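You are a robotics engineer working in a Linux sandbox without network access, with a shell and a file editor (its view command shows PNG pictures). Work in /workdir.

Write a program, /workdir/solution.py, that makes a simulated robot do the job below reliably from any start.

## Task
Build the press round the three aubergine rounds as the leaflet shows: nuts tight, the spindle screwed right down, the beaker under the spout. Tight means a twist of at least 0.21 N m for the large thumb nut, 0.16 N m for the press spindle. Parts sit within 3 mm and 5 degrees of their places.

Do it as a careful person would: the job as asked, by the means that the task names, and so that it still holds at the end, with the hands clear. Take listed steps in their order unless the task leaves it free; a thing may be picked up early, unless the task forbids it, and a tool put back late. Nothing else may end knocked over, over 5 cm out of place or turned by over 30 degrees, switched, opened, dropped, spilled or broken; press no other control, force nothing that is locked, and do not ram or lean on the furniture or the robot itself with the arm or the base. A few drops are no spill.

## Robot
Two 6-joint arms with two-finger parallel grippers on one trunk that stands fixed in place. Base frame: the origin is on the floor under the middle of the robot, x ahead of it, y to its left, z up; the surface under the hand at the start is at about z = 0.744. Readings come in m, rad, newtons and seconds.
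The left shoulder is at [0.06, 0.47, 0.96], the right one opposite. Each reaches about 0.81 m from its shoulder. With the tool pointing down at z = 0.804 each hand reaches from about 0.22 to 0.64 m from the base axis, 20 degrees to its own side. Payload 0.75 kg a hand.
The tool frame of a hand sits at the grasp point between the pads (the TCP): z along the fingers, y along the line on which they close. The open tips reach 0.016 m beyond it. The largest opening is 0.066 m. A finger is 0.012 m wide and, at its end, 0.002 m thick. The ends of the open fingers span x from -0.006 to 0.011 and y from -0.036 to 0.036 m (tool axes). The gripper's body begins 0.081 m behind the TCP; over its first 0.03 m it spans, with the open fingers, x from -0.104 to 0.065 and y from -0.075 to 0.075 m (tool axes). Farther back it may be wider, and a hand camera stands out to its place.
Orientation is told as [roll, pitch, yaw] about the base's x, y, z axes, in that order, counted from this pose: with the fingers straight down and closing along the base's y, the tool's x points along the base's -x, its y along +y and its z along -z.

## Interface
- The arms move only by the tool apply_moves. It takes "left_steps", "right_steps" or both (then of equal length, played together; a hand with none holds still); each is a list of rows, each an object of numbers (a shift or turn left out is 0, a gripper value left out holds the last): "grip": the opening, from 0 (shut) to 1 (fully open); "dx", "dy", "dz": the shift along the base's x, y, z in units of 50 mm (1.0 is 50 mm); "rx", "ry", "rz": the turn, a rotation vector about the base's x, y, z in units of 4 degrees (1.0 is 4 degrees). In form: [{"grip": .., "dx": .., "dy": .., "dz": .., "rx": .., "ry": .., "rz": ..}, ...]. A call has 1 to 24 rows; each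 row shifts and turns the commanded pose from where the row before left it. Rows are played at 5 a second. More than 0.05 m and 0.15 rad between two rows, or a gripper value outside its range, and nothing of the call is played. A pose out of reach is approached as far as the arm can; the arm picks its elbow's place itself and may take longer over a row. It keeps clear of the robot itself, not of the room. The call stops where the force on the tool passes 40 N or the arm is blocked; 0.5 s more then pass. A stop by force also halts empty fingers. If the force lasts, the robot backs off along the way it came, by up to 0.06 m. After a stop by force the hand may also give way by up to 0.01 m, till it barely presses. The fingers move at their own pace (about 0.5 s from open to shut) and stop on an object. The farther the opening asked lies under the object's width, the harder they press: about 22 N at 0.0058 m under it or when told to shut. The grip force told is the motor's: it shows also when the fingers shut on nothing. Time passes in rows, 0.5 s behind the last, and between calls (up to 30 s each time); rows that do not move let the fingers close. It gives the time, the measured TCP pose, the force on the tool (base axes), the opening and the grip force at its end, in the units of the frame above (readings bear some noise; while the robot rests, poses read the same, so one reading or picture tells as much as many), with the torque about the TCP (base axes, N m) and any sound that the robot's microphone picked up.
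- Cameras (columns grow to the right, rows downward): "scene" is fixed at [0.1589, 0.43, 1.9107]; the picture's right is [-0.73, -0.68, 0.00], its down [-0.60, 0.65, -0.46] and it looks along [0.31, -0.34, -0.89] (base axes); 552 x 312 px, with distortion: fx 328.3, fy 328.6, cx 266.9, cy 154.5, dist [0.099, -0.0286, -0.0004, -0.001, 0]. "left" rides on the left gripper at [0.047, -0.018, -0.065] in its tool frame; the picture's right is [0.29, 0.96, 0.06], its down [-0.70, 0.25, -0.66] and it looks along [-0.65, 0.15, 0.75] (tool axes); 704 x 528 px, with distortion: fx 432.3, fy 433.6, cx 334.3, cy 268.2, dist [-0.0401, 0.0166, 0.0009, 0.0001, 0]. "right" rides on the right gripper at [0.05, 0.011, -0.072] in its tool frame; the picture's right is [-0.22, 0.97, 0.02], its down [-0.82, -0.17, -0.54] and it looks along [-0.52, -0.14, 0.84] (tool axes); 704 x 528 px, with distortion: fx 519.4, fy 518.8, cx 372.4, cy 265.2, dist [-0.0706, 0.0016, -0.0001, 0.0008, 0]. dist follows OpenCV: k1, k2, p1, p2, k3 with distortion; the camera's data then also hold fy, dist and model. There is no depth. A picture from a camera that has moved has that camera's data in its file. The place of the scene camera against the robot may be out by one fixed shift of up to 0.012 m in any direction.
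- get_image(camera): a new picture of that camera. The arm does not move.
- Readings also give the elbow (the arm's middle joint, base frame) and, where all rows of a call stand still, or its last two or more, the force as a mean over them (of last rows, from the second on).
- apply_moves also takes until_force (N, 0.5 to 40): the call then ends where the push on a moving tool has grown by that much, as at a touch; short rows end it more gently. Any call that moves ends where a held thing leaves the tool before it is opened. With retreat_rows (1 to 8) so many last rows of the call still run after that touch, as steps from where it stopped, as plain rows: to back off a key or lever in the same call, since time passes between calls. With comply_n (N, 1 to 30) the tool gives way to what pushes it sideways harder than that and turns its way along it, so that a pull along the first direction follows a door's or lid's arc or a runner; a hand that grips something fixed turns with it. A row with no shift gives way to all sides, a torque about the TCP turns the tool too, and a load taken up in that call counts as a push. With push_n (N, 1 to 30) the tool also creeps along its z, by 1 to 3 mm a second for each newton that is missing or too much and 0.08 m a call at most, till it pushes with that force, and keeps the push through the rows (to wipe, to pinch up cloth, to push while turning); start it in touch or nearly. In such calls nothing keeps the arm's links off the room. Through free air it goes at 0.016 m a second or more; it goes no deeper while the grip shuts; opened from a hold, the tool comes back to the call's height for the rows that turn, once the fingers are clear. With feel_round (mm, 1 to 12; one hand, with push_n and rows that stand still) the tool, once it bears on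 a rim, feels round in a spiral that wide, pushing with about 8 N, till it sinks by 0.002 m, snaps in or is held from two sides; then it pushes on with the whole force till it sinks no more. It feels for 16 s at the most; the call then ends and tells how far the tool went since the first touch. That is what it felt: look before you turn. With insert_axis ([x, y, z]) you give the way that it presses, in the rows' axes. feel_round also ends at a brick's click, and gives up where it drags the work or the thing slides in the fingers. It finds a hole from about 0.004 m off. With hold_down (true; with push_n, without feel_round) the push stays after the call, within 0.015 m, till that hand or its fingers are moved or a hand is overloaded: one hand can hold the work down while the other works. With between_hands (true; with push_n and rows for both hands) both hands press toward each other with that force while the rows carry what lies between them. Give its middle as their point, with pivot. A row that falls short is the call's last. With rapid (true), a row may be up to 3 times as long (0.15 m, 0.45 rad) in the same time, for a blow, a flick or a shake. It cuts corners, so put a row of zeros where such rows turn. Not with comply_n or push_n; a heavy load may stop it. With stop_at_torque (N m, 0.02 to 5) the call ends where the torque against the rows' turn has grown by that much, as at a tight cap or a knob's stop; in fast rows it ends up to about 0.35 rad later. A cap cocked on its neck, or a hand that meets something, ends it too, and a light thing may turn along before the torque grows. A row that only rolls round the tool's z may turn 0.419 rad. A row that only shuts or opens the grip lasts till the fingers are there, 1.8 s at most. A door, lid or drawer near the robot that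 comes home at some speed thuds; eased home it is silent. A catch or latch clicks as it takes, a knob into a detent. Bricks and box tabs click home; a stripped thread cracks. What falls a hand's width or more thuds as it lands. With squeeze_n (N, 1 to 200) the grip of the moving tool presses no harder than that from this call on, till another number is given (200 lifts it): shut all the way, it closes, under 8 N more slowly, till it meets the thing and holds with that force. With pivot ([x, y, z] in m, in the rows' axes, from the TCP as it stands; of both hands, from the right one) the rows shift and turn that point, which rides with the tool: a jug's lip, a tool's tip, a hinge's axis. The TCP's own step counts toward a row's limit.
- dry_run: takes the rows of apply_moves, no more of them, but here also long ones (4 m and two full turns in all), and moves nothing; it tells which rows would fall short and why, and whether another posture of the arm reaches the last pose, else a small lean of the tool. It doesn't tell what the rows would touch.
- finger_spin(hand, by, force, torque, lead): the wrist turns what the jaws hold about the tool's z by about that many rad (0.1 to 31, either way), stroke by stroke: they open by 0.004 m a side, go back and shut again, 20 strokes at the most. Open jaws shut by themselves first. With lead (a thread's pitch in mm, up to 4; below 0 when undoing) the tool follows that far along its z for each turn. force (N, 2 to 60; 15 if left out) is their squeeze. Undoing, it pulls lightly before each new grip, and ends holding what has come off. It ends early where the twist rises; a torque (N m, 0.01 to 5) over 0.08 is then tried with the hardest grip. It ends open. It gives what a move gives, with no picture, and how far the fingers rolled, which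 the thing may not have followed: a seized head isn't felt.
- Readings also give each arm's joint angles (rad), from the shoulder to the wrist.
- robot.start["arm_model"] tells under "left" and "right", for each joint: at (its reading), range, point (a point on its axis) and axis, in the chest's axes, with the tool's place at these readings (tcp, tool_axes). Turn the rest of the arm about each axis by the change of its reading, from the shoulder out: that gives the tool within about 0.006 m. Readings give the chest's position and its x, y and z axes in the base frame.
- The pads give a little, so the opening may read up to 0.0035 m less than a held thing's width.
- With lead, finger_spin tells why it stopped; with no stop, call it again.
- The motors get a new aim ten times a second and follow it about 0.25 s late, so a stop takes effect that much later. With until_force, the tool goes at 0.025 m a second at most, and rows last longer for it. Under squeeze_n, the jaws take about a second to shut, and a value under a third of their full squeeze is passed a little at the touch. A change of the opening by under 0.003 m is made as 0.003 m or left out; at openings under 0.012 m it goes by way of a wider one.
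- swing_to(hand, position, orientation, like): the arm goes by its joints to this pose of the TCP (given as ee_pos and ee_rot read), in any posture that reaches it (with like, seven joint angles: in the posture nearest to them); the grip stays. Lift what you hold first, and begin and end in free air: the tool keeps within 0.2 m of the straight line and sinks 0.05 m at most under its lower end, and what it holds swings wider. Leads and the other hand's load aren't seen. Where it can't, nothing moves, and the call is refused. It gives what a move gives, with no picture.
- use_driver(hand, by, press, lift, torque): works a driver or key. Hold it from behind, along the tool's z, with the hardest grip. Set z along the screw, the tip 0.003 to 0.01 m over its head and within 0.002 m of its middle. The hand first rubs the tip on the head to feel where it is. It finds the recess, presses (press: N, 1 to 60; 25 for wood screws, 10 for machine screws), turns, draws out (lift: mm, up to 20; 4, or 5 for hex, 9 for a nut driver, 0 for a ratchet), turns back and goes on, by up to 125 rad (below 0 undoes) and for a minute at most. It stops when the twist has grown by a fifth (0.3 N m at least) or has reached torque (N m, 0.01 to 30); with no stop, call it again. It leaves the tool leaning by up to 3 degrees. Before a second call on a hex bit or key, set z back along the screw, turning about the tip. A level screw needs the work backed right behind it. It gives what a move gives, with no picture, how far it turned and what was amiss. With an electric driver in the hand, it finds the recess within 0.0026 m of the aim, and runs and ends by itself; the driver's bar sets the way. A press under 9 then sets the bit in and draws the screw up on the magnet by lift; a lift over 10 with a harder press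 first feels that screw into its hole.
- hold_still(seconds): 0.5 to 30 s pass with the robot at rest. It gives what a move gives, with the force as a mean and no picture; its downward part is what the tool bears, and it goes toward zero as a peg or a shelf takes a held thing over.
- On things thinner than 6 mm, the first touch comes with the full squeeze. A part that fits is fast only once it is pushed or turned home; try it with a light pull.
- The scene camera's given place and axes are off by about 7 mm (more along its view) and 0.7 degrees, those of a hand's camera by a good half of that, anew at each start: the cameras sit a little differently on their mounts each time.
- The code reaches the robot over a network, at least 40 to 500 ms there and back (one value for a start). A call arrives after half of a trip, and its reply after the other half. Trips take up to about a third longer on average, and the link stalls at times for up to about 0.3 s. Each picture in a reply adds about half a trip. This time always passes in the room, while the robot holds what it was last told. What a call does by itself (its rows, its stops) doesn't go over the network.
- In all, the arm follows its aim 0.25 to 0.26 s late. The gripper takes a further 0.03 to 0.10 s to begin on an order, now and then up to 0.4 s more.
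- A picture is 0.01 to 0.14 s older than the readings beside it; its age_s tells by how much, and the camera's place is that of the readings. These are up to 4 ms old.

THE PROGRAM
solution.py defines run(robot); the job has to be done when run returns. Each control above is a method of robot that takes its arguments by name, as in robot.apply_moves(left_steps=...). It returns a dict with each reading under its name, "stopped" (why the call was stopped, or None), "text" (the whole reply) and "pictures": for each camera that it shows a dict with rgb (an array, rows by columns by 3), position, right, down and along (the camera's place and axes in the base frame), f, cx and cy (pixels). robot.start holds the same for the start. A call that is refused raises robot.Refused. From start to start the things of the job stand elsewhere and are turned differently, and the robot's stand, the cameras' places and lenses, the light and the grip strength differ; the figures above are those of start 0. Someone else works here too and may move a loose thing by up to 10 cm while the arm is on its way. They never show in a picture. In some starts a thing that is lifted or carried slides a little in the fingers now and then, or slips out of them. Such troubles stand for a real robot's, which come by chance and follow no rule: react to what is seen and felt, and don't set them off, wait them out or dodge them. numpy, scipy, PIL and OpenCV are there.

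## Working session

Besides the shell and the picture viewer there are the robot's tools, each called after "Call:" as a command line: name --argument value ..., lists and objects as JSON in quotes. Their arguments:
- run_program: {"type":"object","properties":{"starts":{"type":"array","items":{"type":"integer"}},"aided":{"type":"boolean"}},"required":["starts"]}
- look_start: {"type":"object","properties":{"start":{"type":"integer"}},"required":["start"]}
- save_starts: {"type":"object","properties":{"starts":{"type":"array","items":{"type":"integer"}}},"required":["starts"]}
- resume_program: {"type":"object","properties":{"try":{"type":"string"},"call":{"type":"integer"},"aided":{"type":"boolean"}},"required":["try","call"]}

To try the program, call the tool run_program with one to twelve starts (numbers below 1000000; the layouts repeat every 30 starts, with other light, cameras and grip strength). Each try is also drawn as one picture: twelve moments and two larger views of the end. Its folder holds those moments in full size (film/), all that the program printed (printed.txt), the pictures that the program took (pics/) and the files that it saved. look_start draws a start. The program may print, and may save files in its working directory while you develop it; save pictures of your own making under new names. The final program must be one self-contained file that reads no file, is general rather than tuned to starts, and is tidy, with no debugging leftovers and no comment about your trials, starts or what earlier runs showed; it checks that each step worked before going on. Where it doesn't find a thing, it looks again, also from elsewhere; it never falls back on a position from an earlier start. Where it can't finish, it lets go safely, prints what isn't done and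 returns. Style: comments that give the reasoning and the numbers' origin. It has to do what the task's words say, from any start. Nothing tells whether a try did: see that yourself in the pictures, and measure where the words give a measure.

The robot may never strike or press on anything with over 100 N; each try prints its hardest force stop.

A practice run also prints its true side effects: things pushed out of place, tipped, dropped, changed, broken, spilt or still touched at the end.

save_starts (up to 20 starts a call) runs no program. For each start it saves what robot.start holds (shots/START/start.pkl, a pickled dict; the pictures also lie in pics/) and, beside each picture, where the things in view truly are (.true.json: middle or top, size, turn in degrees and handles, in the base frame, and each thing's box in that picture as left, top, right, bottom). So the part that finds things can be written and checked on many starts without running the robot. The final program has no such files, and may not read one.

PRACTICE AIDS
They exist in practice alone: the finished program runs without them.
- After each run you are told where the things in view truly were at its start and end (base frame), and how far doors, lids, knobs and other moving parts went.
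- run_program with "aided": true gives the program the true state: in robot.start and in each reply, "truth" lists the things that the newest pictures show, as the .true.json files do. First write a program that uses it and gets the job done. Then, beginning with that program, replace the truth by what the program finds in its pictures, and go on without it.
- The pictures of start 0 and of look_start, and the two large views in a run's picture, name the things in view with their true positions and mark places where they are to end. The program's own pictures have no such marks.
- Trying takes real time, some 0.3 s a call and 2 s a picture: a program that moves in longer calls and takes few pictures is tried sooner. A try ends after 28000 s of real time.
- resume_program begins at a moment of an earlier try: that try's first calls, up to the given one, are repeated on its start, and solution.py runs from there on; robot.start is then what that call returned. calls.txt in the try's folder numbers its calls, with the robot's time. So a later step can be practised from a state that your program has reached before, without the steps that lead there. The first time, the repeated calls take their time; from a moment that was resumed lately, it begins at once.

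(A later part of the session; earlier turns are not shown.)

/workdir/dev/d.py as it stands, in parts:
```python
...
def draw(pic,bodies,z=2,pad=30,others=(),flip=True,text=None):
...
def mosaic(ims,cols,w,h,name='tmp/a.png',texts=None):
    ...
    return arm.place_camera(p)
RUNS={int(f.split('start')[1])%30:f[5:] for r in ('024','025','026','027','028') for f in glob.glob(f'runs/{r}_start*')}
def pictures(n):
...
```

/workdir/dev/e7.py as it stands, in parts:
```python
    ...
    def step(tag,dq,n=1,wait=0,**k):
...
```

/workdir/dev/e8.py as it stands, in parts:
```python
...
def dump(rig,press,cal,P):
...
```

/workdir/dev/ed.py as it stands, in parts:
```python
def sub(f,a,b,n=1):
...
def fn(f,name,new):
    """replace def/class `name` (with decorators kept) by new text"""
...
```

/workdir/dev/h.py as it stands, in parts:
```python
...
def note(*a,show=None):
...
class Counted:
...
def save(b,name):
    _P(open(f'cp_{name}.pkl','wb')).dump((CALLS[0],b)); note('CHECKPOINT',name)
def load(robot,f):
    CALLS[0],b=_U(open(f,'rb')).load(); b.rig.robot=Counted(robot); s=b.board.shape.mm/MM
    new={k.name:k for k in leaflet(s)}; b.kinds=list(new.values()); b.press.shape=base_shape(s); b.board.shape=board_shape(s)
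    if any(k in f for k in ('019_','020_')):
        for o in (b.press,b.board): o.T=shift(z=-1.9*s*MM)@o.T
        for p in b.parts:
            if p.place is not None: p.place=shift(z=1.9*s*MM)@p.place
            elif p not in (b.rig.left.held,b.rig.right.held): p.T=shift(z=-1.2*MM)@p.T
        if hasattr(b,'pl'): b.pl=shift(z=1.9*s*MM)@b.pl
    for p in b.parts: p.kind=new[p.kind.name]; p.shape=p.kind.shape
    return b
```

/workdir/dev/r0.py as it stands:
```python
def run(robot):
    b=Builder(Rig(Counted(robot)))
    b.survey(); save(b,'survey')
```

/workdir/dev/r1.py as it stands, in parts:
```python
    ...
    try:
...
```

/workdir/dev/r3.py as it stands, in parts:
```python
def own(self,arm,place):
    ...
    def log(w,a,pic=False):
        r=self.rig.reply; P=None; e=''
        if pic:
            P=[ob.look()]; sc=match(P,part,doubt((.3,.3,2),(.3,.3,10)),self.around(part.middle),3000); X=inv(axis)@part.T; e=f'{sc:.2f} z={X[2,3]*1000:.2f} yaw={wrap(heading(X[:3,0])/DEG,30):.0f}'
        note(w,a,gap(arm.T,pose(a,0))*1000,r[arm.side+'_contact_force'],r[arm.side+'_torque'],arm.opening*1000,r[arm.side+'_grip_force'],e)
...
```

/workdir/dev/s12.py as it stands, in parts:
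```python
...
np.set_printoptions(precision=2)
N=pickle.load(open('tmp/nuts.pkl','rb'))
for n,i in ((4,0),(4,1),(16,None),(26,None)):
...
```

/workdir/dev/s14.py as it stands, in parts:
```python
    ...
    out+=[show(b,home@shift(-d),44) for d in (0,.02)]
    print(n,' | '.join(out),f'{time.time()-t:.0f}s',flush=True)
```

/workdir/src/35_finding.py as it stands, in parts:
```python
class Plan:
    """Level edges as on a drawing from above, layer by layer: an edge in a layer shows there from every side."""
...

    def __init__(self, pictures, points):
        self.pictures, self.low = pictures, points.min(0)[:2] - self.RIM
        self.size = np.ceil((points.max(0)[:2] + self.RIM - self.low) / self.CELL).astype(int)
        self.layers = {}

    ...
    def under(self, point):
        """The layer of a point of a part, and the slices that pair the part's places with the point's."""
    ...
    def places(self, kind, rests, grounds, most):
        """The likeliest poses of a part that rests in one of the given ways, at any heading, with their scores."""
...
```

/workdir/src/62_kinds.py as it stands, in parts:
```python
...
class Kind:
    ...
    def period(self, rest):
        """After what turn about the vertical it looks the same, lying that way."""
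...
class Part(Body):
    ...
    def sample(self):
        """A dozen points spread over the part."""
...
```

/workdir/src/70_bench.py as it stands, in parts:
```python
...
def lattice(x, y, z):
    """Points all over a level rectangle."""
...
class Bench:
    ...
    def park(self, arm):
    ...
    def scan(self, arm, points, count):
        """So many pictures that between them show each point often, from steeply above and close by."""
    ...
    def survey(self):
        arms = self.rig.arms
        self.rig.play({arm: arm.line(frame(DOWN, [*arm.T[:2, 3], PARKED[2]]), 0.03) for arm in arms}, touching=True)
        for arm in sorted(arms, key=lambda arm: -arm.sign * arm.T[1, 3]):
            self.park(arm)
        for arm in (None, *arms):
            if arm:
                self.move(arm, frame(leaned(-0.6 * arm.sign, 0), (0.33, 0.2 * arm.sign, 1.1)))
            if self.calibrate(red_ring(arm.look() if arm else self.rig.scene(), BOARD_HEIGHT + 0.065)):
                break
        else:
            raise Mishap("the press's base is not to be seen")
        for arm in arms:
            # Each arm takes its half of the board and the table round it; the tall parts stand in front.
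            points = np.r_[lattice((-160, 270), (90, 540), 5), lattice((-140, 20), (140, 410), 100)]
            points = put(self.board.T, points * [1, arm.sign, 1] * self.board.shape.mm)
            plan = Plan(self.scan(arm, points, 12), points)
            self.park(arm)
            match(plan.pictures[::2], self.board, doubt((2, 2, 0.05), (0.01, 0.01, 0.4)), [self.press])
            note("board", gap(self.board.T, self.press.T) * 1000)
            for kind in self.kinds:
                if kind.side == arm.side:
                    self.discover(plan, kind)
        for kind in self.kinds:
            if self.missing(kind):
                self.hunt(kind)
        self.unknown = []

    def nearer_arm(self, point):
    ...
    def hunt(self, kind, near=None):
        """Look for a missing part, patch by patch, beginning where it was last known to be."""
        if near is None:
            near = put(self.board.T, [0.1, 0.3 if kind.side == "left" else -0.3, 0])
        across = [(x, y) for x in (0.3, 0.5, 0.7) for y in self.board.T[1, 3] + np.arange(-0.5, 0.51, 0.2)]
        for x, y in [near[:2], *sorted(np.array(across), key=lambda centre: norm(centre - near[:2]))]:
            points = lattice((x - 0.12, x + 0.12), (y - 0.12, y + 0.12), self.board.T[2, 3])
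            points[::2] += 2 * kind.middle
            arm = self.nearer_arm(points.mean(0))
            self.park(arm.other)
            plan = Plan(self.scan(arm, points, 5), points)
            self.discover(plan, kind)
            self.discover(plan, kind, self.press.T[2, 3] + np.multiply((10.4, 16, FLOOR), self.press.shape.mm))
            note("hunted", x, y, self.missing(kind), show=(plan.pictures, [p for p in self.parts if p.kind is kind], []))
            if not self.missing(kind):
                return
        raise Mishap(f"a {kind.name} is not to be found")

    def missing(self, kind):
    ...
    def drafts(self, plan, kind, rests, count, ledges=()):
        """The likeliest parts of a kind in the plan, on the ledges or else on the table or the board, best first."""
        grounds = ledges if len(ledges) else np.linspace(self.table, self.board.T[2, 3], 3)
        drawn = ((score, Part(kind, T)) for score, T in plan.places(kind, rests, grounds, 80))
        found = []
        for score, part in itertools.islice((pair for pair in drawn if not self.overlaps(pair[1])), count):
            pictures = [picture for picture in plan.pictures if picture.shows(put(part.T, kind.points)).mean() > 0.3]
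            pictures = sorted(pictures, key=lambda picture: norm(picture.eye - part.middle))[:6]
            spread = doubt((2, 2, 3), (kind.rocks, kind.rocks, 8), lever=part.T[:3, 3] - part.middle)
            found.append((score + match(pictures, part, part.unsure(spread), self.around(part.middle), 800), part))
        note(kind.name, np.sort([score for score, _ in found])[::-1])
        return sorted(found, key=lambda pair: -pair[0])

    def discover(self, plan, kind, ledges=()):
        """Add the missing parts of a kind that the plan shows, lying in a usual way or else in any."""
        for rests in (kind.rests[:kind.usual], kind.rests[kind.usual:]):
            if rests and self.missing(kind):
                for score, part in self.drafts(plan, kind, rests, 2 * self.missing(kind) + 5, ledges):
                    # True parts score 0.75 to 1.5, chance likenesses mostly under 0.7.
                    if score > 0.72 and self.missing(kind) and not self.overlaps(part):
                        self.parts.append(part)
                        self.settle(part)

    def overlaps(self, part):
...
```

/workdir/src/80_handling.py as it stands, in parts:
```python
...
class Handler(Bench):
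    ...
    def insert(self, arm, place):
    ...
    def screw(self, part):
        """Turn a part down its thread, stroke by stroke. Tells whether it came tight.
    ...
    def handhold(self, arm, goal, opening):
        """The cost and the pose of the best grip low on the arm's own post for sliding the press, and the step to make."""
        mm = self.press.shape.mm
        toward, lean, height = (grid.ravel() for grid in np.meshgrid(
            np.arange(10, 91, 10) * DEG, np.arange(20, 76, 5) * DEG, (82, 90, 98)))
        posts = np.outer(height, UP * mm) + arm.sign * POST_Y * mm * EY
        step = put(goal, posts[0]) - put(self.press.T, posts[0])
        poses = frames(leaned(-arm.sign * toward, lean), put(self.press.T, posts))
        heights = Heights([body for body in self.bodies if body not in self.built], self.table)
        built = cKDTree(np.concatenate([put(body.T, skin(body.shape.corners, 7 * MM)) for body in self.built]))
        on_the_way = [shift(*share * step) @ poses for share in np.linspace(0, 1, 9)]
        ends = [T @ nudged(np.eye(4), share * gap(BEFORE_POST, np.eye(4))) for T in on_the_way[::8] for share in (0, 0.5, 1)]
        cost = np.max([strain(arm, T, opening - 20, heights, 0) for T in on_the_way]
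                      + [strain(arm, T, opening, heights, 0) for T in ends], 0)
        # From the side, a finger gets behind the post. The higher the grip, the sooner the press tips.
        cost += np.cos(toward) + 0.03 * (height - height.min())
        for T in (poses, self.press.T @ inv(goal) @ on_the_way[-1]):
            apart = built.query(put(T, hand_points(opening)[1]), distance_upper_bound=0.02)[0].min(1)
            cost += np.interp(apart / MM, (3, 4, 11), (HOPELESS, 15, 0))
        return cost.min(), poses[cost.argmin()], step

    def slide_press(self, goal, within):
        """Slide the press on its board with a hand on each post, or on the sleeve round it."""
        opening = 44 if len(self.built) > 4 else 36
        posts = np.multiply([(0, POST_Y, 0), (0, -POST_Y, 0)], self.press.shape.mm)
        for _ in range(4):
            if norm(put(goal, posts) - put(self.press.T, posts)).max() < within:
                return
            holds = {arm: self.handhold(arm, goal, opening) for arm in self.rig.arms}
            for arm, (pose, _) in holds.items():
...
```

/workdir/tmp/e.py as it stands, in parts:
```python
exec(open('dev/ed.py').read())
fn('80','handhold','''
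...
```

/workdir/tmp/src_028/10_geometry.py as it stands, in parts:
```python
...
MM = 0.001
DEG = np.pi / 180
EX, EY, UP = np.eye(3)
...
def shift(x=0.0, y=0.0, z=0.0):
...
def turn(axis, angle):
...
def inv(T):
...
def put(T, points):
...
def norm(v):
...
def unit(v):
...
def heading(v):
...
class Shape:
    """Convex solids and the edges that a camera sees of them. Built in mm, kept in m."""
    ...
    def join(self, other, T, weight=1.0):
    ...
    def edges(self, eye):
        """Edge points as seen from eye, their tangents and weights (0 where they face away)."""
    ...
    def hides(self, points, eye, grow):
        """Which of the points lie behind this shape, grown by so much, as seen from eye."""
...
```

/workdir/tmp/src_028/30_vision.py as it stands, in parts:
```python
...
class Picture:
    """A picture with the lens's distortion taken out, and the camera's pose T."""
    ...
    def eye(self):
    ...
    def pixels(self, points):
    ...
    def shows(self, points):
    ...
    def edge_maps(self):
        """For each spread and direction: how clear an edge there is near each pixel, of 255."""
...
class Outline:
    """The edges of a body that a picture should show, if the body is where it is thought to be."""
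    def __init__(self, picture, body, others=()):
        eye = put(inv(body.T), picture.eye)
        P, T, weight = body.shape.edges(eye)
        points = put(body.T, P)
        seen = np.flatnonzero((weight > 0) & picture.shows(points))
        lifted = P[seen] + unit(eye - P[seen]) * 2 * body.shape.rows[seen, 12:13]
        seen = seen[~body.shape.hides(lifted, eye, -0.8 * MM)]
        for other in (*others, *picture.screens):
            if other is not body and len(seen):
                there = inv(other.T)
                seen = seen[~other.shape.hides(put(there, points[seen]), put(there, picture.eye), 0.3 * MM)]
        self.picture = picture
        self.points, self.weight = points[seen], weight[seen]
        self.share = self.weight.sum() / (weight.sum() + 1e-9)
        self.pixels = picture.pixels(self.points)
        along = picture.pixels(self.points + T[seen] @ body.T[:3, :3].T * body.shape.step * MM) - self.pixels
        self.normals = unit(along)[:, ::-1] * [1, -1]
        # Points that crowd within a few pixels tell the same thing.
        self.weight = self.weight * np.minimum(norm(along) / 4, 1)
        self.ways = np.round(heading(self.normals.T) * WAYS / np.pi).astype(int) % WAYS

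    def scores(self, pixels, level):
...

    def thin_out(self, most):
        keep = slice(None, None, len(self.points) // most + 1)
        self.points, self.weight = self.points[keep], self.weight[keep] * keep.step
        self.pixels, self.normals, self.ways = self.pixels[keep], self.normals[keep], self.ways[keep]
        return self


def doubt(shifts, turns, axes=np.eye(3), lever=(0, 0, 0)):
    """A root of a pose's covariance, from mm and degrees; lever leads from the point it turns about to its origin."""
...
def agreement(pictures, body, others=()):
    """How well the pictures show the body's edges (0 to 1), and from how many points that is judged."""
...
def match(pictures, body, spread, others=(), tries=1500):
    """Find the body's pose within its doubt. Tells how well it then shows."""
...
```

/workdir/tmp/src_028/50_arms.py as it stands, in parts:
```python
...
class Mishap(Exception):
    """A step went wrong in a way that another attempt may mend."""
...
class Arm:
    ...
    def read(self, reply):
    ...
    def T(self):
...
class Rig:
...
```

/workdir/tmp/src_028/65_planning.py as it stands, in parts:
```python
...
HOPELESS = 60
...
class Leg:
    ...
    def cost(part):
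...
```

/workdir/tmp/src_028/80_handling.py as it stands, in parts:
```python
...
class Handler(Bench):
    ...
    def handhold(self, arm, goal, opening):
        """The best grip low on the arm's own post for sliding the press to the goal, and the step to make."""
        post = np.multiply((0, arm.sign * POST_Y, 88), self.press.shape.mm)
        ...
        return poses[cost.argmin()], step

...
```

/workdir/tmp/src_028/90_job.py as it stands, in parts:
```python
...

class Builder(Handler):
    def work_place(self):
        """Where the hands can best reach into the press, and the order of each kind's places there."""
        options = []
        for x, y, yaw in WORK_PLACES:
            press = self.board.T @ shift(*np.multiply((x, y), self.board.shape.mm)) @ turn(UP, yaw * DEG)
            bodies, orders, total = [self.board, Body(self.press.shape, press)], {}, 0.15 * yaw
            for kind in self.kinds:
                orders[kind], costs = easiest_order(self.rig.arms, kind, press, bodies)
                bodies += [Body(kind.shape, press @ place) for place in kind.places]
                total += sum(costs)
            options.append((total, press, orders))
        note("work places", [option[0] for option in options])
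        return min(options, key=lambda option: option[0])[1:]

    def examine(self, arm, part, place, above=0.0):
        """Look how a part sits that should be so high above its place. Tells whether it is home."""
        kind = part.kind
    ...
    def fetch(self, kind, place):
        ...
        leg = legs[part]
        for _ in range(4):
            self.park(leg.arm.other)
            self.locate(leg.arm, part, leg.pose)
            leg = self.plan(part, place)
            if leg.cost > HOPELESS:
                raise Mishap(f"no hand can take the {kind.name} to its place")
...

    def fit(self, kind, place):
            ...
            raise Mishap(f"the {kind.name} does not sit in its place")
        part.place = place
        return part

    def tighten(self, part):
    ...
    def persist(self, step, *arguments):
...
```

```bash
cd /workdir && python - <<'E'
exec(open('dev/ed.py').read())
sub('80','np.arange(10, 91, 10) * DEG, np.arange(20, 76, 5) * DEG, (82, 90, 98)','np.arange(-40, 111, 10) * DEG, np.arange(20, 76, 5) * DEG, (82, 90, 98, 110)')
E
(python dev/s14.py 5 14 16 20 13 4 0 > tmp/o1 & python dev/s14.py 22 24 29 18 23 2 9 > tmp/o2; wait; cat tmp/o1 tmp/o2)
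```

```text
5   2.1( 40,50,98)   1.3( 90,55,82) |   2.1( 40,50,98)   1.3( 90,55,82) |   1.0(-110,65,82)   2.3( 90,65,90) |   1.0(-110,65,82)   2.3(100,65,90) 5s
14   2.4( 20,50,98)   2.2( 70,50,98) |   2.4( 20,50,98)   1.7( 70,50,98) |   1.5(-100,65,90)   4.2( 80,65,90) |   1.5(-100,65,90)   4.0( 90,65,90) 4s
16   2.1( 30,45,98)   2.3( 80,55,82) |   2.5( 40,50,110)   1.9( 70,55,82) |   1.6(-90,65,82)   5.2( 80,65,90) |   1.4(-110,65,82)   3.7( 90,65,90) 4s
20   2.1( 40,50,98)   1.4( 80,55,82) |   2.1( 40,50,98)   1.4( 80,55,82) |   1.1(-110,65,82)   3.3( 90,65,90) |   1.1(-110,65,82)   2.3( 90,65,90) 4s
13   2.3( 10,50,98)   0.9(100,55,82) |   2.3( 10,50,98)   0.9(100,55,82) |   2.5(-100,65,90)   2.9( 90,65,90) |   2.5(-110,60,90)   2.8(100,65,90) 5s
4   1.9(-20,45,90)   0.7(110,55,82) |   1.9(-20,45,90)   0.7(110,55,82) |   3.3(-100,60,90)   1.8(110,60,90) |   2.0(-100,60,90)   1.8(110,60,90) 4s
0   1.8(-80,35,110)   1.3( 80,55,82) |   2.0( 10,45,90)   1.3( 80,55,82) |   1.5(-100,65,82)   2.9( 90,60,90) |   1.3(-110,60,82)   2.3( 90,60,90) 4s
22   2.3( 30,50,98)   2.4( 30,55,90) |   2.3( 30,50,98)   2.1( 70,50,98) |   0.9(-110,60,82)   5.3( 80,60,90) |   0.9(-110,60,82)   4.2( 90,65,90) 4s
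24   2.2( 30,50,98)   1.5( 80,55,82) |   2.2( 30,50,98)   1.3( 80,55,82) |   1.8(-100,65,90)   3.2( 90,65,90) |   1.5(-100,65,90)   2.7( 90,65,90) 4s
29   2.5( 20,50,98)   1.8( 80,55,82) |   2.4( 40,50,98)   1.8( 80,55,82) |   1.0(-110,60,82)   4.6( 90,65,90) |   1.0(-110,60,82)   3.3( 90,65,90) 4s
18   2.2( 20,45,98)   1.7( 30,45,90) |   2.2( 30,45,98)   1.7( 30,45,90) |   1.4(-110,65,82)   3.7( 80,60,90) |   1.0(-110,65,82)   2.7( 90,60,90) 4s
23   2.0( 30,45,98)   1.2( 90,55,82) |   2.3( 20,50,98)   1.1( 90,55,82) |   2.4(-110,65,90)   3.3( 90,65,82) |   1.4(-110,65,82)   3.1(100,70,90) 4s
2   1.9( 40,45,98)   1.5( 80,55,82) |   2.3( 20,50,98)   1.5( 80,55,82) |   2.1(-100,65,90)   4.6( 90,65,90) |   2.0(-110,65,82)   3.4( 90,65,90) 4s
9   2.0(  0,45,90)   1.2( 90,50,90) |   2.1(  0,45,90)   1.2( 90,50,90) |   1.8(-90,60,82)   1.7( 90,60,90) |   1.5(-100,65,82)   1.5( 90,60,90) 4s
```

```bash
cd /workdir && cat > tmp/e.py <<'E'
exec(open('dev/ed.py').read())
sub('80','''    def slide_press(self, goal, within):''','''    def slide_press(self, goal):''')
sub('80','''        for _ in range(4):
            if norm(put(goal, posts) - put(self.press.T, posts)).max() < within:
                return
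            holds = {arm: self.handhold(arm, goal, opening) for arm in self.rig.arms}
''','''        for near_enough in (5, 5, 10, 15, 25):
            if norm(put(goal, posts) - put(self.press.T, posts)).max() < near_enough * MM:
                return
            holds = {arm: self.handhold(arm, goal, opening) for arm in self.rig.arms}
''')
sub('80','''        return cost.min(), poses[cost.argmin()], step''','''        if cost.min() > HOPELESS:
            raise Mishap(f"the {arm.side} hand finds no hold on the press")
        return poses[cost.argmin()], step''')
sub('80','"""The cost and the pose of the best grip low','"""The best grip low')
fn('90','tighten','''
    def tighten(self, kind, place):
        part = next(part for part in self.parts if part.place is place)
        tight = self.screw(part)
        home = self.examine(self.nearer_arm(part.middle).other, part, place)
        if not (tight and home):
            raise Mishap(f"the {kind.name} is not tight")
''')
sub('90','''        part.place = place
        return part
''','''        part.place = place
''')
sub('90','''class Builder(Handler):
''','''class Builder(Handler):
    def __init__(self, rig):
        super().__init__(rig)
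        self.steps = [("find the parts", self.survey), ("build the press", self.plan_steps)]

    def plan_steps(self):
        """The press stands at the edge of reach, so it is drawn nearer, built, and slid back to where it stood."""
        nearer, orders = self.work_place()
        self.steps.append(("draw the press nearer", self.slide_press, nearer))
        for kind in self.kinds:
            for place in orders[kind]:
                self.steps.append((f"fit a {kind.name}", self.fit, kind, place))
                if kind.pitch:
                    self.steps.append((f"tighten that {kind.name}", self.tighten, kind, place))
        self.steps.insert(-1, ("slide the press back", self.slide_press, self.press.T))

''')
s=open('src/90_job.py').read().rstrip('\n')+'''

    def build(self):
        try:
            while self.steps:
                self.persist(*self.steps[0][1:])
                del self.steps[0]
                checkpoint(self)
        except Mishap as mishap:
            print(f"Stopped: {mishap}. Not done:", ", ".join(step[0] for step in self.steps))
        try:
            self.persist(self.recover)
        except Mishap as mishap:
            print(f"The hands could not be cleared: {mishap}")


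def run(robot):
    Builder(Rig(robot)).build()
'''
open('src/90_job.py','w').write(s)
sub('dev/h.py','''def load(robot,f):''','''def checkpoint(b): save(b,f'{len(b.steps):02d}' if len(b.steps)!=1 or 'beaker' in b.steps[0][0] else 'survey'); note('NEXT',b.steps[:1] and b.steps[0][0])
def load(robot,f):''')
sub('dev/h.py','''p.shape=p.kind.shape
    return b''','''p.shape=p.kind.shape
    b.steps=[tuple(new[a.name] if isinstance(a,Kind) else a for a in st) for st in b.steps]
    return b''')
open('dev/r1.py','w').write('''def run(robot):
    b=Builder(Rig(Counted(robot)))
    try: b.build()
    except Exception as e: note(traceback.format_exc()); print(repr(e))
    save(b,'end')
''')
E
python tmp/e.py; ./build.sh dev/h.py dev/r0.py
```

```text
2216 solution.py
```

Call:
run_program --starts '[11,21,28,13]' --aided true

```text
start 11: the program ran to its end; ended at 190 s after 89 calls; force stops 0; side effects: none; picture: runs/029_start11/film.png
truly, at the start (base frame, m): aubergine round middle [0.494, -0.083, 0.769], turned -162.0 degrees; aubergine round middle [0.51, -0.21, 0.769], turned -88.0 degrees; aubergine round middle [0.513, -0.295, 0.769], turned -88.0 degrees; post sleeve middle [0.658, -0.396, 0.772], turned -63.0 degrees; post sleeve middle [0.572, -0.311, 0.784], turned -39.0 degrees; press hoop middle [0.774, -0.326, 0.765], turned -101.0 degrees; press stave middle [0.47, 0.21, 0.808], turned 80.0 degrees; press stave middle [0.463, 0.271, 0.808], turned 72.0 degrees; press stave middle [0.489, 0.325, 0.808], turned -85.0 degrees; press stave middle [0.487, 0.382, 0.808], turned -88.0 degrees; press stave middle [0.557, 0.214, 0.808], turned 92.0 degrees; press stave middle [0.531, 0.266, 0.808], turned -91.0 degrees; press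 stave middle [0.533, 0.32, 0.808], turned 94.0 degrees; press stave middle [0.551, 0.384, 0.808], turned 92.0 degrees; pressing plate middle [0.589, -0.213, 0.779], turned 157.0 degrees; press crossbar middle [0.616, 0.27, 0.768], turned 105.0 degrees
truly, at the end (base frame, m): aubergine round middle [0.494, -0.083, 0.769], turned -162.0 degrees; aubergine round middle [0.51, -0.21, 0.769], turned -88.0 degrees; aubergine round middle [0.513, -0.295, 0.769], turned -88.0 degrees; post sleeve middle [0.658, -0.396, 0.772], turned -63.0 degrees; post sleeve middle [0.572, -0.311, 0.784], turned -39.0 degrees; press hoop middle [0.774, -0.326, 0.765], turned -101.0 degrees; press stave middle [0.47, 0.21, 0.808], turned 80.0 degrees; press stave middle [0.463, 0.271, 0.808], turned 72.0 degrees; press stave middle [0.489, 0.325, 0.808], turned -85.0 degrees; press stave middle [0.487, 0.382, 0.808], turned -88.0 degrees; press stave middle [0.557, 0.214, 0.808], turned 92.0 degrees; press stave middle [0.531, 0.266, 0.808], turned -91.0 degrees; press stave middle [0.533, 0.32, 0.808], turned 94.0 degrees; press stave middle [0.551, 0.384, 0.808], turned 92.0 degrees; pressing plate middle [0.589, -0.213, 0.779], turned 157.0 degrees; press crossbar middle [0.616, 0.27, 0.768], turned 105.0 degrees

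start 21: the program ran to its end; ended at 208 s after 98 calls; force stops 0; side effects: none; picture: runs/029_start21/film.png
truly, at the start (base frame, m): aubergine round middle [0.452, -0.148, 0.761], turned -140.0 degrees; aubergine round middle [0.468, -0.237, 0.761], turned -85.0 degrees; aubergine round middle [0.476, -0.321, 0.761], turned -85.0 degrees; post sleeve middle [0.559, -0.418, 0.764], turned 32.0 degrees; post sleeve middle [0.634, -0.406, 0.764], turned 14.0 degrees; press hoop middle [0.675, -0.214, 0.759], turned 127.0 degrees; press stave middle [0.43, 0.178, 0.799], turned 95.0 degrees; press stave middle [0.425, 0.233, 0.799], turned 98.0 degrees; press stave middle [0.445, 0.275, 0.799], turned 86.0 degrees; press stave middle [0.415, 0.345, 0.799], turned -85.0 degrees; press stave middle [0.47, 0.183, 0.799], turned -79.0 degrees; press stave middle [0.488, 0.239, 0.799], turned 95.0 degrees; press stave middle [0.484, 0.295, 0.799], turned 95.0 degrees; press stave middle [0.451, 0.343, 0.799], turned 111.0 degrees; pressing plate middle [0.563, -0.203, 0.771], turned -138.0 degrees; press crossbar middle [0.593, 0.478, 0.749], turned -177.0 degrees
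truly, at the end (base frame, m): aubergine round middle [0.452, -0.148, 0.761], turned -140.0 degrees; aubergine round middle [0.468, -0.237, 0.761], turned -85.0 degrees; aubergine round middle [0.476, -0.321, 0.761], turned -85.0 degrees; post sleeve middle [0.559, -0.418, 0.764], turned 32.0 degrees; post sleeve middle [0.634, -0.406, 0.764], turned 14.0 degrees; press hoop middle [0.675, -0.214, 0.759], turned 127.0 degrees; press stave middle [0.43, 0.178, 0.799], turned 95.0 degrees; press stave middle [0.425, 0.233, 0.799], turned 98.0 degrees; press stave middle [0.47, 0.183, 0.799], turned -79.0 degrees; press stave middle [0.488, 0.239, 0.799], turned 95.0 degrees; press stave middle [0.451, 0.343, 0.799], turned 111.0 degrees; pressing plate middle [0.563, -0.203, 0.771], turned -138.0 degrees; press crossbar middle [0.593, 0.478, 0.749], turned -177.0 degrees; drip beaker middle [0.522, -0.126, 0.77], turned 33.0 degrees; large thumb nut middle [0.597, 0.254, 0.759], turned -110.0 degrees; large thumb nut middle [0.703, 0.282, 0.754], turned 134.0 degrees

start 28: the program ran to its end; ended at 184 s after 87 calls; force stops 0; side effects: none; picture: runs/029_start28/film.png
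truly, at the start (base frame, m): aubergine round middle [0.471, -0.151, 0.752], turned -107.0 degrees; aubergine round middle [0.478, -0.231, 0.752], turned -87.0 degrees; aubergine round middle [0.482, -0.319, 0.752], turned -87.0 degrees; post sleeve middle [0.539, -0.363, 0.768], turned 86.0 degrees; post sleeve middle [0.665, -0.408, 0.756], turned -139.0 degrees; press hoop middle [0.7, -0.24, 0.75], turned 60.0 degrees; press stave middle [0.424, 0.214, 0.793], turned 88.0 degrees; press stave middle [0.45, 0.265, 0.793], turned 93.0 degrees; press stave middle [0.447, 0.324, 0.793], turned -84.0 degrees; press stave middle [0.444, 0.383, 0.793], turned -87.0 degrees; press stave middle [0.52, 0.21, 0.793], turned 93.0 degrees; press stave middle [0.517, 0.269, 0.793], turned -86.0 degrees; press stave middle [0.514, 0.328, 0.793], turned 93.0 degrees; press stave middle [0.511, 0.387, 0.793], turned 93.0 degrees; pressing plate middle [0.577, -0.228, 0.763], turned 79.0 degrees; press crossbar middle [0.605, 0.381, 0.751], turned -125.0 degrees
truly, at the end (base frame, m): aubergine round middle [0.471, -0.151, 0.752], turned -107.0 degrees; aubergine round middle [0.478, -0.231, 0.752], turned -87.0 degrees; aubergine round middle [0.482, -0.319, 0.752], turned -87.0 degrees; post sleeve middle [0.539, -0.363, 0.768], turned 86.0 degrees; post sleeve middle [0.665, -0.408, 0.756], turned -139.0 degrees; press hoop middle [0.7, -0.24, 0.75], turned 60.0 degrees; press stave middle [0.424, 0.214, 0.793], turned 88.0 degrees; press stave middle [0.45, 0.265, 0.793], turned 93.0 degrees; press stave middle [0.447, 0.324, 0.793], turned -84.0 degrees; press stave middle [0.444, 0.383, 0.793], turned -87.0 degrees; press stave middle [0.52, 0.21, 0.793], turned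 93.0 degrees; press stave middle [0.517, 0.269, 0.793], turned -86.0 degrees; press stave middle [0.514, 0.328, 0.793], turned 93.0 degrees; press stave middle [0.511, 0.387, 0.793], turned 93.0 degrees; pressing plate middle [0.577, -0.228, 0.763], turned 79.0 degrees; press crossbar middle [0.605, 0.381, 0.751], turned -125.0 degrees

start 13: the program ran to its end; ended at 234 s after 101 calls; force stops 0; side effects: none; picture: runs/029_start13/film.png
truly, at the start (base frame, m): aubergine round middle [0.437, -0.201, 0.753], turned 158.0 degrees; aubergine round middle [0.465, -0.297, 0.753], turned -87.0 degrees; aubergine round middle [0.469, -0.385, 0.753], turned -87.0 degrees; post sleeve middle [0.654, -0.42, 0.768], turned -47.0 degrees; post sleeve middle [0.542, -0.38, 0.768], turned -48.0 degrees; press hoop middle [0.693, -0.288, 0.751], turned -93.0 degrees; press stave middle [0.44, 0.138, 0.793], turned -89.0 degrees; press stave middle [0.436, 0.197, 0.793], turned 93.0 degrees; press stave middle [0.459, 0.247, 0.793], turned 79.0 degrees; press stave middle [0.43, 0.314, 0.793], turned -87.0 degrees; press stave middle [0.506, 0.142, 0.793], turned 93.0 degrees; press stave middle [0.503, 0.2, 0.793], turned 93.0 degrees; press stave middle [0.5, 0.259, 0.793], turned 93.0 degrees; press stave middle [0.473, 0.323, 0.793], turned 95.0 degrees; pressing plate middle [0.544, -0.298, 0.764], turned 15.0 degrees; press crossbar middle [0.566, 0.418, 0.75], turned -100.0 degrees
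truly, at the end (base frame, m): aubergine round middle [0.437, -0.201, 0.753], turned 158.0 degrees; aubergine round middle [0.465, -0.297, 0.753], turned -87.0 degrees; aubergine round middle [0.469, -0.385, 0.753], turned -87.0 degrees; post sleeve middle [0.654, -0.42, 0.768], turned -47.0 degrees; post sleeve middle [0.542, -0.38, 0.768], turned -48.0 degrees; press hoop middle [0.693, -0.288, 0.751], turned -93.0 degrees; press stave middle [0.44, 0.138, 0.793], turned -89.0 degrees; press stave middle [0.436, 0.197, 0.793], turned 93.0 degrees; press stave middle [0.459, 0.247, 0.793], turned 79.0 degrees; press stave middle [0.43, 0.314, 0.793], turned -87.0 degrees; press stave middle [0.506, 0.142, 0.793], turned 93.0 degrees; press stave middle [0.503, 0.2, 0.793], turned 93.0 degrees; press stave middle [0.5, 0.259, 0.793], turned 93.0 degrees; press stave middle [0.473, 0.323, 0.793], turned 95.0 degrees; pressing plate middle [0.544, -0.298, 0.764], turned 15.0 degrees; press crossbar middle [0.566, 0.418, 0.75], turned -100.0 degrees
```

```bash
cd /workdir && sed -i "s/'027','028')/'027','028','029')/" dev/d.py && for s in 11 21 28 13; do echo "== $s"; grep -vE 'calibr|CHECK' runs/029_start$s/log.txt | cut -d' ' -f2- | cut -c1-80; done;  python dev/s5.py 11 21 28 13
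```

```text
== 11
127s board [-0.29  0.42  0.06  0.25 -0.09  1.3 ] 
133s stave [1.24 1.23 1.13 1.11 1.09 1.07 1.07 1.   0.65 0.64 0.62 0.6  0.59 0.5
147s crossbar [1.55 0.93 0.88 0.85 0.83 0.82 0.8 ] 
155s thumb nut [1.13 0.75 0.73 0.72 0.69 0.69 0.64 0.63 0.58] 
168s spindle [1.17 0.77 0.66 0.63 0.6  0.56 0.48] 
232s board [-0.51  0.41  0.06  0.25 -0.04  1.71] 
235s aubergine round [1.55 1.53 1.5  0.6  0.43 0.4  0.39 0.31 0.3  0.28 0.22] 
237s sleeve [1.42 1.42 0.71 0.69 0.64 0.52 0.52 0.49 0.44] 
240s hoop [1.12 0.39 0.32 0.29 0.29 0.26 0.21] 
242s pressing plate [1.42 0.41 0.37 0.34 0.34 0.33 0.29] 
243s beaker [1.53 0.36 0.31 0.24 0.22 0.21 0.18] 
== 21
114s board [-0.2  -0.03  0.1   0.35 -0.18  2.18] 
117s stave [1.06 1.06 0.99 0.96 0.95 0.94 0.93 0.88 0.71 0.68 0.55 0.51 0.47 0.4
123s crossbar [1.43 0.81 0.78 0.76 0.72 0.71 0.57] 
127s thumb nut [1.08 0.67 0.67 0.64 0.59 0.53 0.53 0.52 0.52] 
142s spindle [0.93 0.63 0.59 0.56 0.55 0.52 0.49] 
206s board [ 0.06 -1.22  0.13  0.31 -0.22  0.21] 
209s aubergine round [1.6  1.56 1.52 0.85 0.42 0.38 0.34 0.32 0.32 0.28 0.26] 
211s sleeve [1.32 1.32 0.64 0.51 0.5  0.49 0.45 0.41 0.41] 
214s hoop [1.23 0.41 0.31 0.29 0.27 0.26 0.25] 
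216s pressing plate [1.37 0.5  0.37 0.35 0.32 0.32 0.26] 
217s beaker [1.44 0.31 0.31 0.3  0.25 0.24 0.22] 
252s thumb nut [0.76 0.72 0.68 0.59 0.56 0.52 0.5 ] 
252s hunted 0.605 0.320 0 v0098.jpg
== 28
126s board [-0.33  1.03  0.08  0.31 -0.11  0.77] 
133s stave [1.27 1.15 1.13 1.1  1.1  1.09 1.09 1.08 0.57 0.56 0.55 0.52 0.52 0.5
145s crossbar [1.51 0.94 0.89 0.77 0.76 0.63 0.6 ] 
152s thumb nut [1.38 1.21 0.74 0.72 0.71 0.64 0.62 0.57 0.54] 
167s spindle [1.3  0.54 0.48 0.47 0.45 0.43 0.42] 
230s board [-0.27 -0.88  0.09  0.26 -0.13  0.15] 
232s aubergine round [1.57 1.55 1.47 0.7  0.56 0.39 0.35 0.33 0.29 0.28 0.21] 
235s sleeve [1.26 1.25 0.52 0.46 0.44 0.39 0.36 0.35 0.33] 
241s hoop [1.07 0.34 0.32 0.27 0.24 0.24 0.22] 
243s pressing plate [1.28 0.41 0.4  0.25 0.25 0.21 0.2 ] 
244s beaker [1.37 0.21 0.2  0.17 0.15 0.14 0.13] 
== 13
132s board [-0.72 -0.24  0.04  0.08  0.   -0.16] 
138s stave [1.1  1.07 1.06 1.04 1.   1.   0.99 0.97 0.59 0.57 0.54 0.52 0.51 0.5
151s crossbar [1.23 0.7  0.68 0.63 0.54 0.54 0.51] 
155s thumb nut [1.05 0.93 0.63 0.63 0.6  0.6  0.59 0.55 0.5 ] 
168s spindle [0.61 0.58 0.53 0.53 0.43 0.42 0.39] 
169s spindle [0.48 0.35 0.23 0.21 0.18 0.16 0.15] 
241s board [-0.28 -0.14  0.09 -0.07 -0.07  1.33] 
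245s aubergine round [1.52 1.48 1.47 0.69 0.56 0.53 0.36 0.28 0.27 0.23 0.22] 
248s sleeve [1.22 1.18 0.73 0.58 0.58 0.51 0.51 0.38 0.35] 
252s hoop [1.16 0.42 0.33 0.3  0.28 0.27 0.25] 
253s pressing plate [1.36 0.42 0.38 0.35 0.3  0.28 0.23] 
254s beaker [1.32 0.28 0.21 0.2  0.2  0.19 0.17] 
291s spindle [0.77 0.64 0.54 0.51 0.51 0.5  0.41] 
291s hunted 0.620 0.278 0 v0101.jpg
11 [] [] [(array([140., 151.,   8.]), 1.0), (array([-130.,  205.,   11.]), 0.13), (array([168., 370.,  15.]), 0.24)]
21 [] [] [(array([ 93., 247.,   8.]), 1.0), (array([192., 361.,  10.]), -0.01), (array([207., 133.,   2.]), 0.33)]
28 [] [] [(array([ 78., 159.,   8.]), 1.0), (array([212., 251.,  -1.]), 0.93), (array([216., 340.,   9.]), 0.45)]
13 [] [] [(array([139., 259.,   8.]), 1.0), (array([144., 123.,   8.]), 1.0), (array([194., 347.,   8.]), 0.0)]
```

```bash
cd /workdir && grep nut runs/029_start21/truth.txt | tail -2; grep nut runs/029_start11/truth.txt | sort -u -k2 | tail -3; cat > dev/s15.py <<'E'
exec(open('dev/d.py').read())
np.set_printoptions(precision=3)
ims=[];tx=[]
for n,c in ((21,(208,256,2)),(11,(208,285,2))):
    b,P=pictures(n); P=[q for q in P[14:] if q.arm.side=='left']; s=b.board.shape.mm
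    k=b.kinds[6]; c=put(b.board.T,np.array(c)*s); b.parts=[p for p in b.parts if p.kind is not k]
    Q=sorted([q for q in P if q.shows(c+.02*np.r_[np.eye(3),-np.eye(3)]).all()],key=lambda q:norm(q.eye-c))
    plan=Plan(P[:12],np.array([c])); 
    print([(round(float(sc),2),np.round(put(inv(b.board.T),put(T,k.middle))/s),T[:3,2]) for sc,T in plan.places(k,k.rests,np.linspace(b.table,b.board.T[2,3],3),4)])
    best=[]
    for r in k.rests:
        for yaw in (70,90,110,-90):
            p=Part(k,shift(*c[:2],b.table)@turn(UP,yaw*DEG)@r); best.append((match(Q[:5],p,doubt(4,10,lever=p.T[:3,3]-p.middle),[b.board]),p))
    sc,p=max(best,key=lambda a:a[0]); print(n,sc,p.T[:3,2],np.round(put(inv(b.board.T),p.middle)/s),b.overlaps(p),norm((p.middle-b.rig.left.shoulder)[:2]))
    N=pickle.load(open('tmp/nuts.pkl','rb')); N[n]=[N[n][0],p.T]; pickle.dump(N,open('tmp/nuts.pkl','wb'))
    for q in Q[:5]: ims.append(draw(q,[p],4,22,[b.board])); tx.append(n)
b,P=pictures(13); p=[p for p in b.parts if p.kind is b.kinds[7]][0]
for q in sorted([q for q in P if q.shows(p.sample()).mean()>.8],key=lambda q:norm(q.eye-p.middle))[:5]: ims.append(draw(q,[p],3,22,[b.board])); tx.append(round(agreement([q],p,[b.board])[0],2))
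mosaic(ims,5,290,290,texts=tx)
E
python dev/s15.py
```

```text
[(0.47, array([204., 203.,   3.]), array([ 0.92 , -0.022,  0.391])), (0.38, array([207., 265.,   3.]), array([-0.918,  0.067,  0.391])), (0.34, array([229., 220.,   3.]), array([-0.132,  0.991,  0.   ])), (0.32, array([190., 300.,   3.]), array([ 0.92 , -0.022,  0.391]))]
21 0.4625811269658021 [0.753 0.056 0.655] [208. 267.   1.] False 0.67207231784591
[(0.42, array([206., 277.,   3.]), array([-0.912,  0.127,  0.391])), (0.41, array([191., 334.,   3.]), array([ 0.92 , -0.043,  0.391])), (0.4, array([172., 337.,  15.]), array([ 0.889, -0.24 ,  0.391])), (0.35, array([168., 303.,   3.]), array([ 0.92 , -0.043,  0.391]))]
11 0.47495868200785063 [0.773 0.031 0.633] [209. 283.   2.] False 0.7270948818751386
```

View /workdir/tmp/a.png

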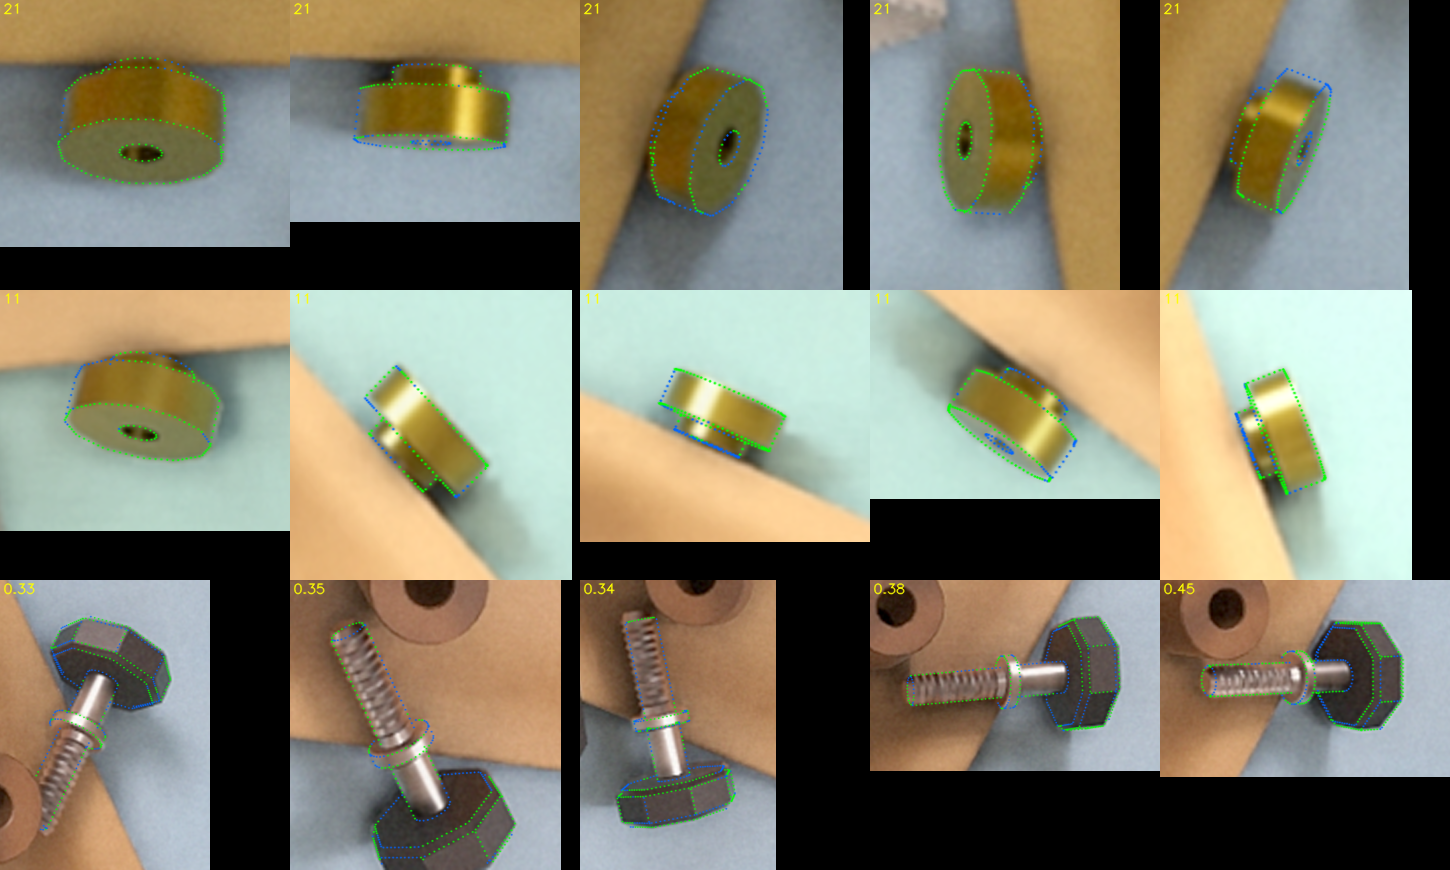

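```bash
cd /workdir && cat > tmp/e.py <<'E'
exec(open('dev/ed.py').read())
sub('30','''    def thin_out(self, most):''','''    def blot_out(self):
        """Have the picture ignore these edges, so that they aren't taken for another thing's."""
        strokes = np.stack([self.pixels - self.along, self.pixels + self.along], 1)
        cv2.polylines(self.picture.free, np.round(strokes).astype(np.int32), False, 0, 5)

    def thin_out(self, most):''')
sub('30','''        along = picture.pixels(self.points + T[seen] @ body.T[:3, :3].T * body.shape.step * MM) - self.pixels
        self.normals = unit(along)[:, ::-1] * [1, -1]''','''        self.along = picture.pixels(self.points + T[seen] @ body.T[:3, :3].T * body.shape.step * MM) - self.pixels
        self.normals = unit(self.along)[:, ::-1] * [1, -1]''')
sub('30','np.minimum(norm(along) / 4, 1)','np.minimum(norm(self.along) / 4, 1)')
fn('35','places','''
    def places(self, kind, rest, yaws, grounds):
        """The likeliest poses of a part that rests that way on one of the grounds, with their scores."""
        lying, eye = Shape().join(kind.shape, rest), np.array([1e-4, 1e-4, 10])
        points, tangents, weights = lying.edges(eye)
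        seen = np.flatnonzero((weights > 0.25) & (abs(tangents[:, 2]) < 0.7) & ~lying.hides(points, eye, -1.2 * MM))
        seen = np.random.default_rng(0).permutation(seen)[:70]
        points, ways = points[seen], np.exp(2j * heading(tangents[seen].T))
        best, which = np.zeros(self.size, np.float32), np.zeros(self.size, int)
        poses = [shift(z=ground) @ turn(UP, yaw) for yaw in yaws for ground in grounds]
        for index, T in enumerate(poses):
            total = np.zeros(self.size, np.complex64)
            for point, way in zip(put(T, points), np.complex64(ways * np.exp(2j * heading(T[:, 0])) / len(ways))):
                (edges, _), here, there = self.under(point)
                total[here] += edges[there] * way
            score = total.real
            if kind.black is not None:
                (_, dark), here, there = self.under(put(T @ rest, kind.black))
                score[here] *= 0.3 + 1.7 * dark[there]
            which[score > best] = index
            best = np.maximum(best, score)
        peaks = np.argwhere(best == cv2.dilate(best, np.ones((9, 9))))
        peaks = peaks[np.argsort(-best[tuple(peaks.T)])[:60]]
        return [(best[i, j], shift(*self.low + self.CELL * np.array([i, j])) @ poses[which[i, j]] @ rest) for i, j in peaks]

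    def guesses(self, kind, rests, grounds):
        """Scores and poses, best first. From above a part looks much alike end for end, so both ways round are kept."""
        step, found = min(15 * DEG, 3.5 * MM / kind.radius), []
        for rest in rests:
            for first in np.arange(0, kind.period(rest) or 1, np.pi):
                found += self.places(kind, rest, first + np.arange(0, min(kind.period(rest), np.pi) + 1e-9, step), grounds)
        return sorted(found, key=lambda pair: -pair[0])
''')
sub('35','''    def __init__(self, pictures, points):
''','''    def __init__(self, pictures, points, known):
        for picture, body in itertools.product(pictures, known):
            Outline(picture, body, known).blot_out()
        Picture.edge_maps.fget.cache_clear()
''')
sub('70','plan.places(kind, rests, grounds, 80)','plan.guesses(kind, rests, grounds)')
sub('70','''            plan = Plan(self.scan(arm, points, 12), points)
            self.park(arm)
            match(plan.pictures[::2], self.board, doubt((2, 2, 0.05), (0.01, 0.01, 0.4)), [self.press])
''','''            pictures = self.scan(arm, points, 12)
            self.park(arm)
            match(pictures[::2], self.board, doubt((2, 2, 0.05), (0.01, 0.01, 0.4)), [self.press])
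            plan = Plan(pictures, points, [self.board, self.press])
''')
sub('70','Plan(self.scan(arm, points, 5), points)','Plan(self.scan(arm, points, 5), points, [self.board, self.press])')
sub('70','2 * self.missing(kind) + 5, ledges','(len(rests) + 1) * (self.missing(kind) + 2), ledges')
E
python tmp/e.py; cat > dev/s16.py <<'E'
exec(open('dev/d.py').read())
np.set_printoptions(precision=2)
def note(*a,**k): pass
for n in map(int,sys.argv[1:]):
    b,P=pictures(n); P=[q for q in P if q.arm.side=='left']; P=P[7:19] if len(P)>13 else P; s=b.board.shape.mm
    b.parts=[]
    points = np.r_[lattice((-160, 270), (90, 540), 5), lattice((-140, 20), (140, 410), 100)]
    plan=Plan(P,put(b.board.T,points*s),[b.board,b.press])
    for k in [b.kinds[i] for i in (3,5,6,7)]:
        t=time.time(); out=[]; r=k.rests[:k.usual]; keep=len(b.parts)+len(k.places)
        for sc,p in b.drafts(plan,k,r,(len(r)+1)*(len(k.places)+2)):
            if not b.overlaps(p): b.parts.append(p); out.append(f'{sc:.2f}'+(f"{np.round(put(inv(b.board.T),p.middle)/s).astype(int)}{np.degrees(np.arccos(p.T[2,2])):.0f}" if k.pitch else ''))
        del b.parts[keep:]
        print(n,k.name,*out[max(0,len(k.places)-2):len(k.places)+2],f'{time.time()-t:.0f}s',flush=True)
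E
(python dev/s16.py 11 21 16 12 > tmp/o1 & python dev/s16.py 28 13 17 5 > tmp/o2; wait; cat tmp/o1 tmp/o2)
```

```text
11 stave 1.05 1.03 0.66 0.59 4s
11 crossbar 1.55 7s
11 thumb nut 1.15[140 151   8]1 0.77[206 166   1]75 0.74[206 128   0]75 0.73[206 196  -1]76 5s
11 spindle 1.14[168 371  15]76 0.57[-30 304  13]70 0.52[-20 262  10]74 12s
21 stave 0.88 0.87 0.41 0.40 4s
21 crossbar 1.44 0.71 9s
21 thumb nut 1.10[ 93 247   8]0 0.77[171 360  17]72 0.63[ 93 457  14]63 0.63[206 268  -1]28 6s
21 spindle 0.72[191 361  10]67 0.56[110 491   5]93 0.51[ 40 432  10]71 12s
16 stave 0.84 0.82 0.42 0.41 3s
16 crossbar 1.43 0.57 9s
16 thumb nut 1.10[211 255  -1]22 1.02[147 123   8]1 0.68[162 254  10]105 0.66[206 147   2]66 6s
16 spindle 1.02[155 275  15]74 0.49[172 283  12]71 13s
12 stave 0.79 0.77 0.52 0.39 3s
12 crossbar 1.33 0.55 9s
12 thumb nut 1.10[121 289   8]1 0.94[106  99   8]1 0.59[236 365  15]92 0.53[200 186   8]68 7s
12 spindle 0.78[207 377   8]87 0.41[167 356   7]61 0.35[206 330   8]61 12s
28 stave 1.07 1.05 0.57 0.49 4s
28 crossbar 1.47 10s
28 thumb nut 1.36[ 78 159   8]1 1.17[212 252  -1]22 0.86[201 154  -2]77 0.81[199 104   5]77 7s
28 spindle 1.19[216 341  11]63 0.47[211 214   8]98 13s
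13 stave 0.95 0.90 0.52 0.51 3s
13 crossbar 1.21 10s
13 thumb nut 1.08[139 259   8]0 0.93[144 123   8]1 0.67[200  58   1]75 0.63[218 369  11]87 6s
13 spindle 0.85[193 347  10]93 0.37[  3 353  30]113 0.33[-39 265  29]102 13s
17 stave 0.92 0.88 0.59 0.52 4s
17 crossbar 1.38 8s
17 thumb nut 1.15[212 350   0]21 1.05[190 215   8]4 0.74[237 456   2]71 0.69[206 192   6]67 4s
17 spindle 1.16[219 459   4]75 0.54[226 474   0]77 0.46[181 345  10]54 9s
5 stave 0.79 0.77 0.49 0.46 4s
5 crossbar 1.40 9s
5 thumb nut 1.25[192 340   8]1 1.02[127 148   8]2 0.71[201 190  -1]72 0.66[155 444   0]72 7s
5 spindle 1.08[168 431  10]66 0.32[ 28 200  18]63 0.26[ 15 346  31]103 12s
```

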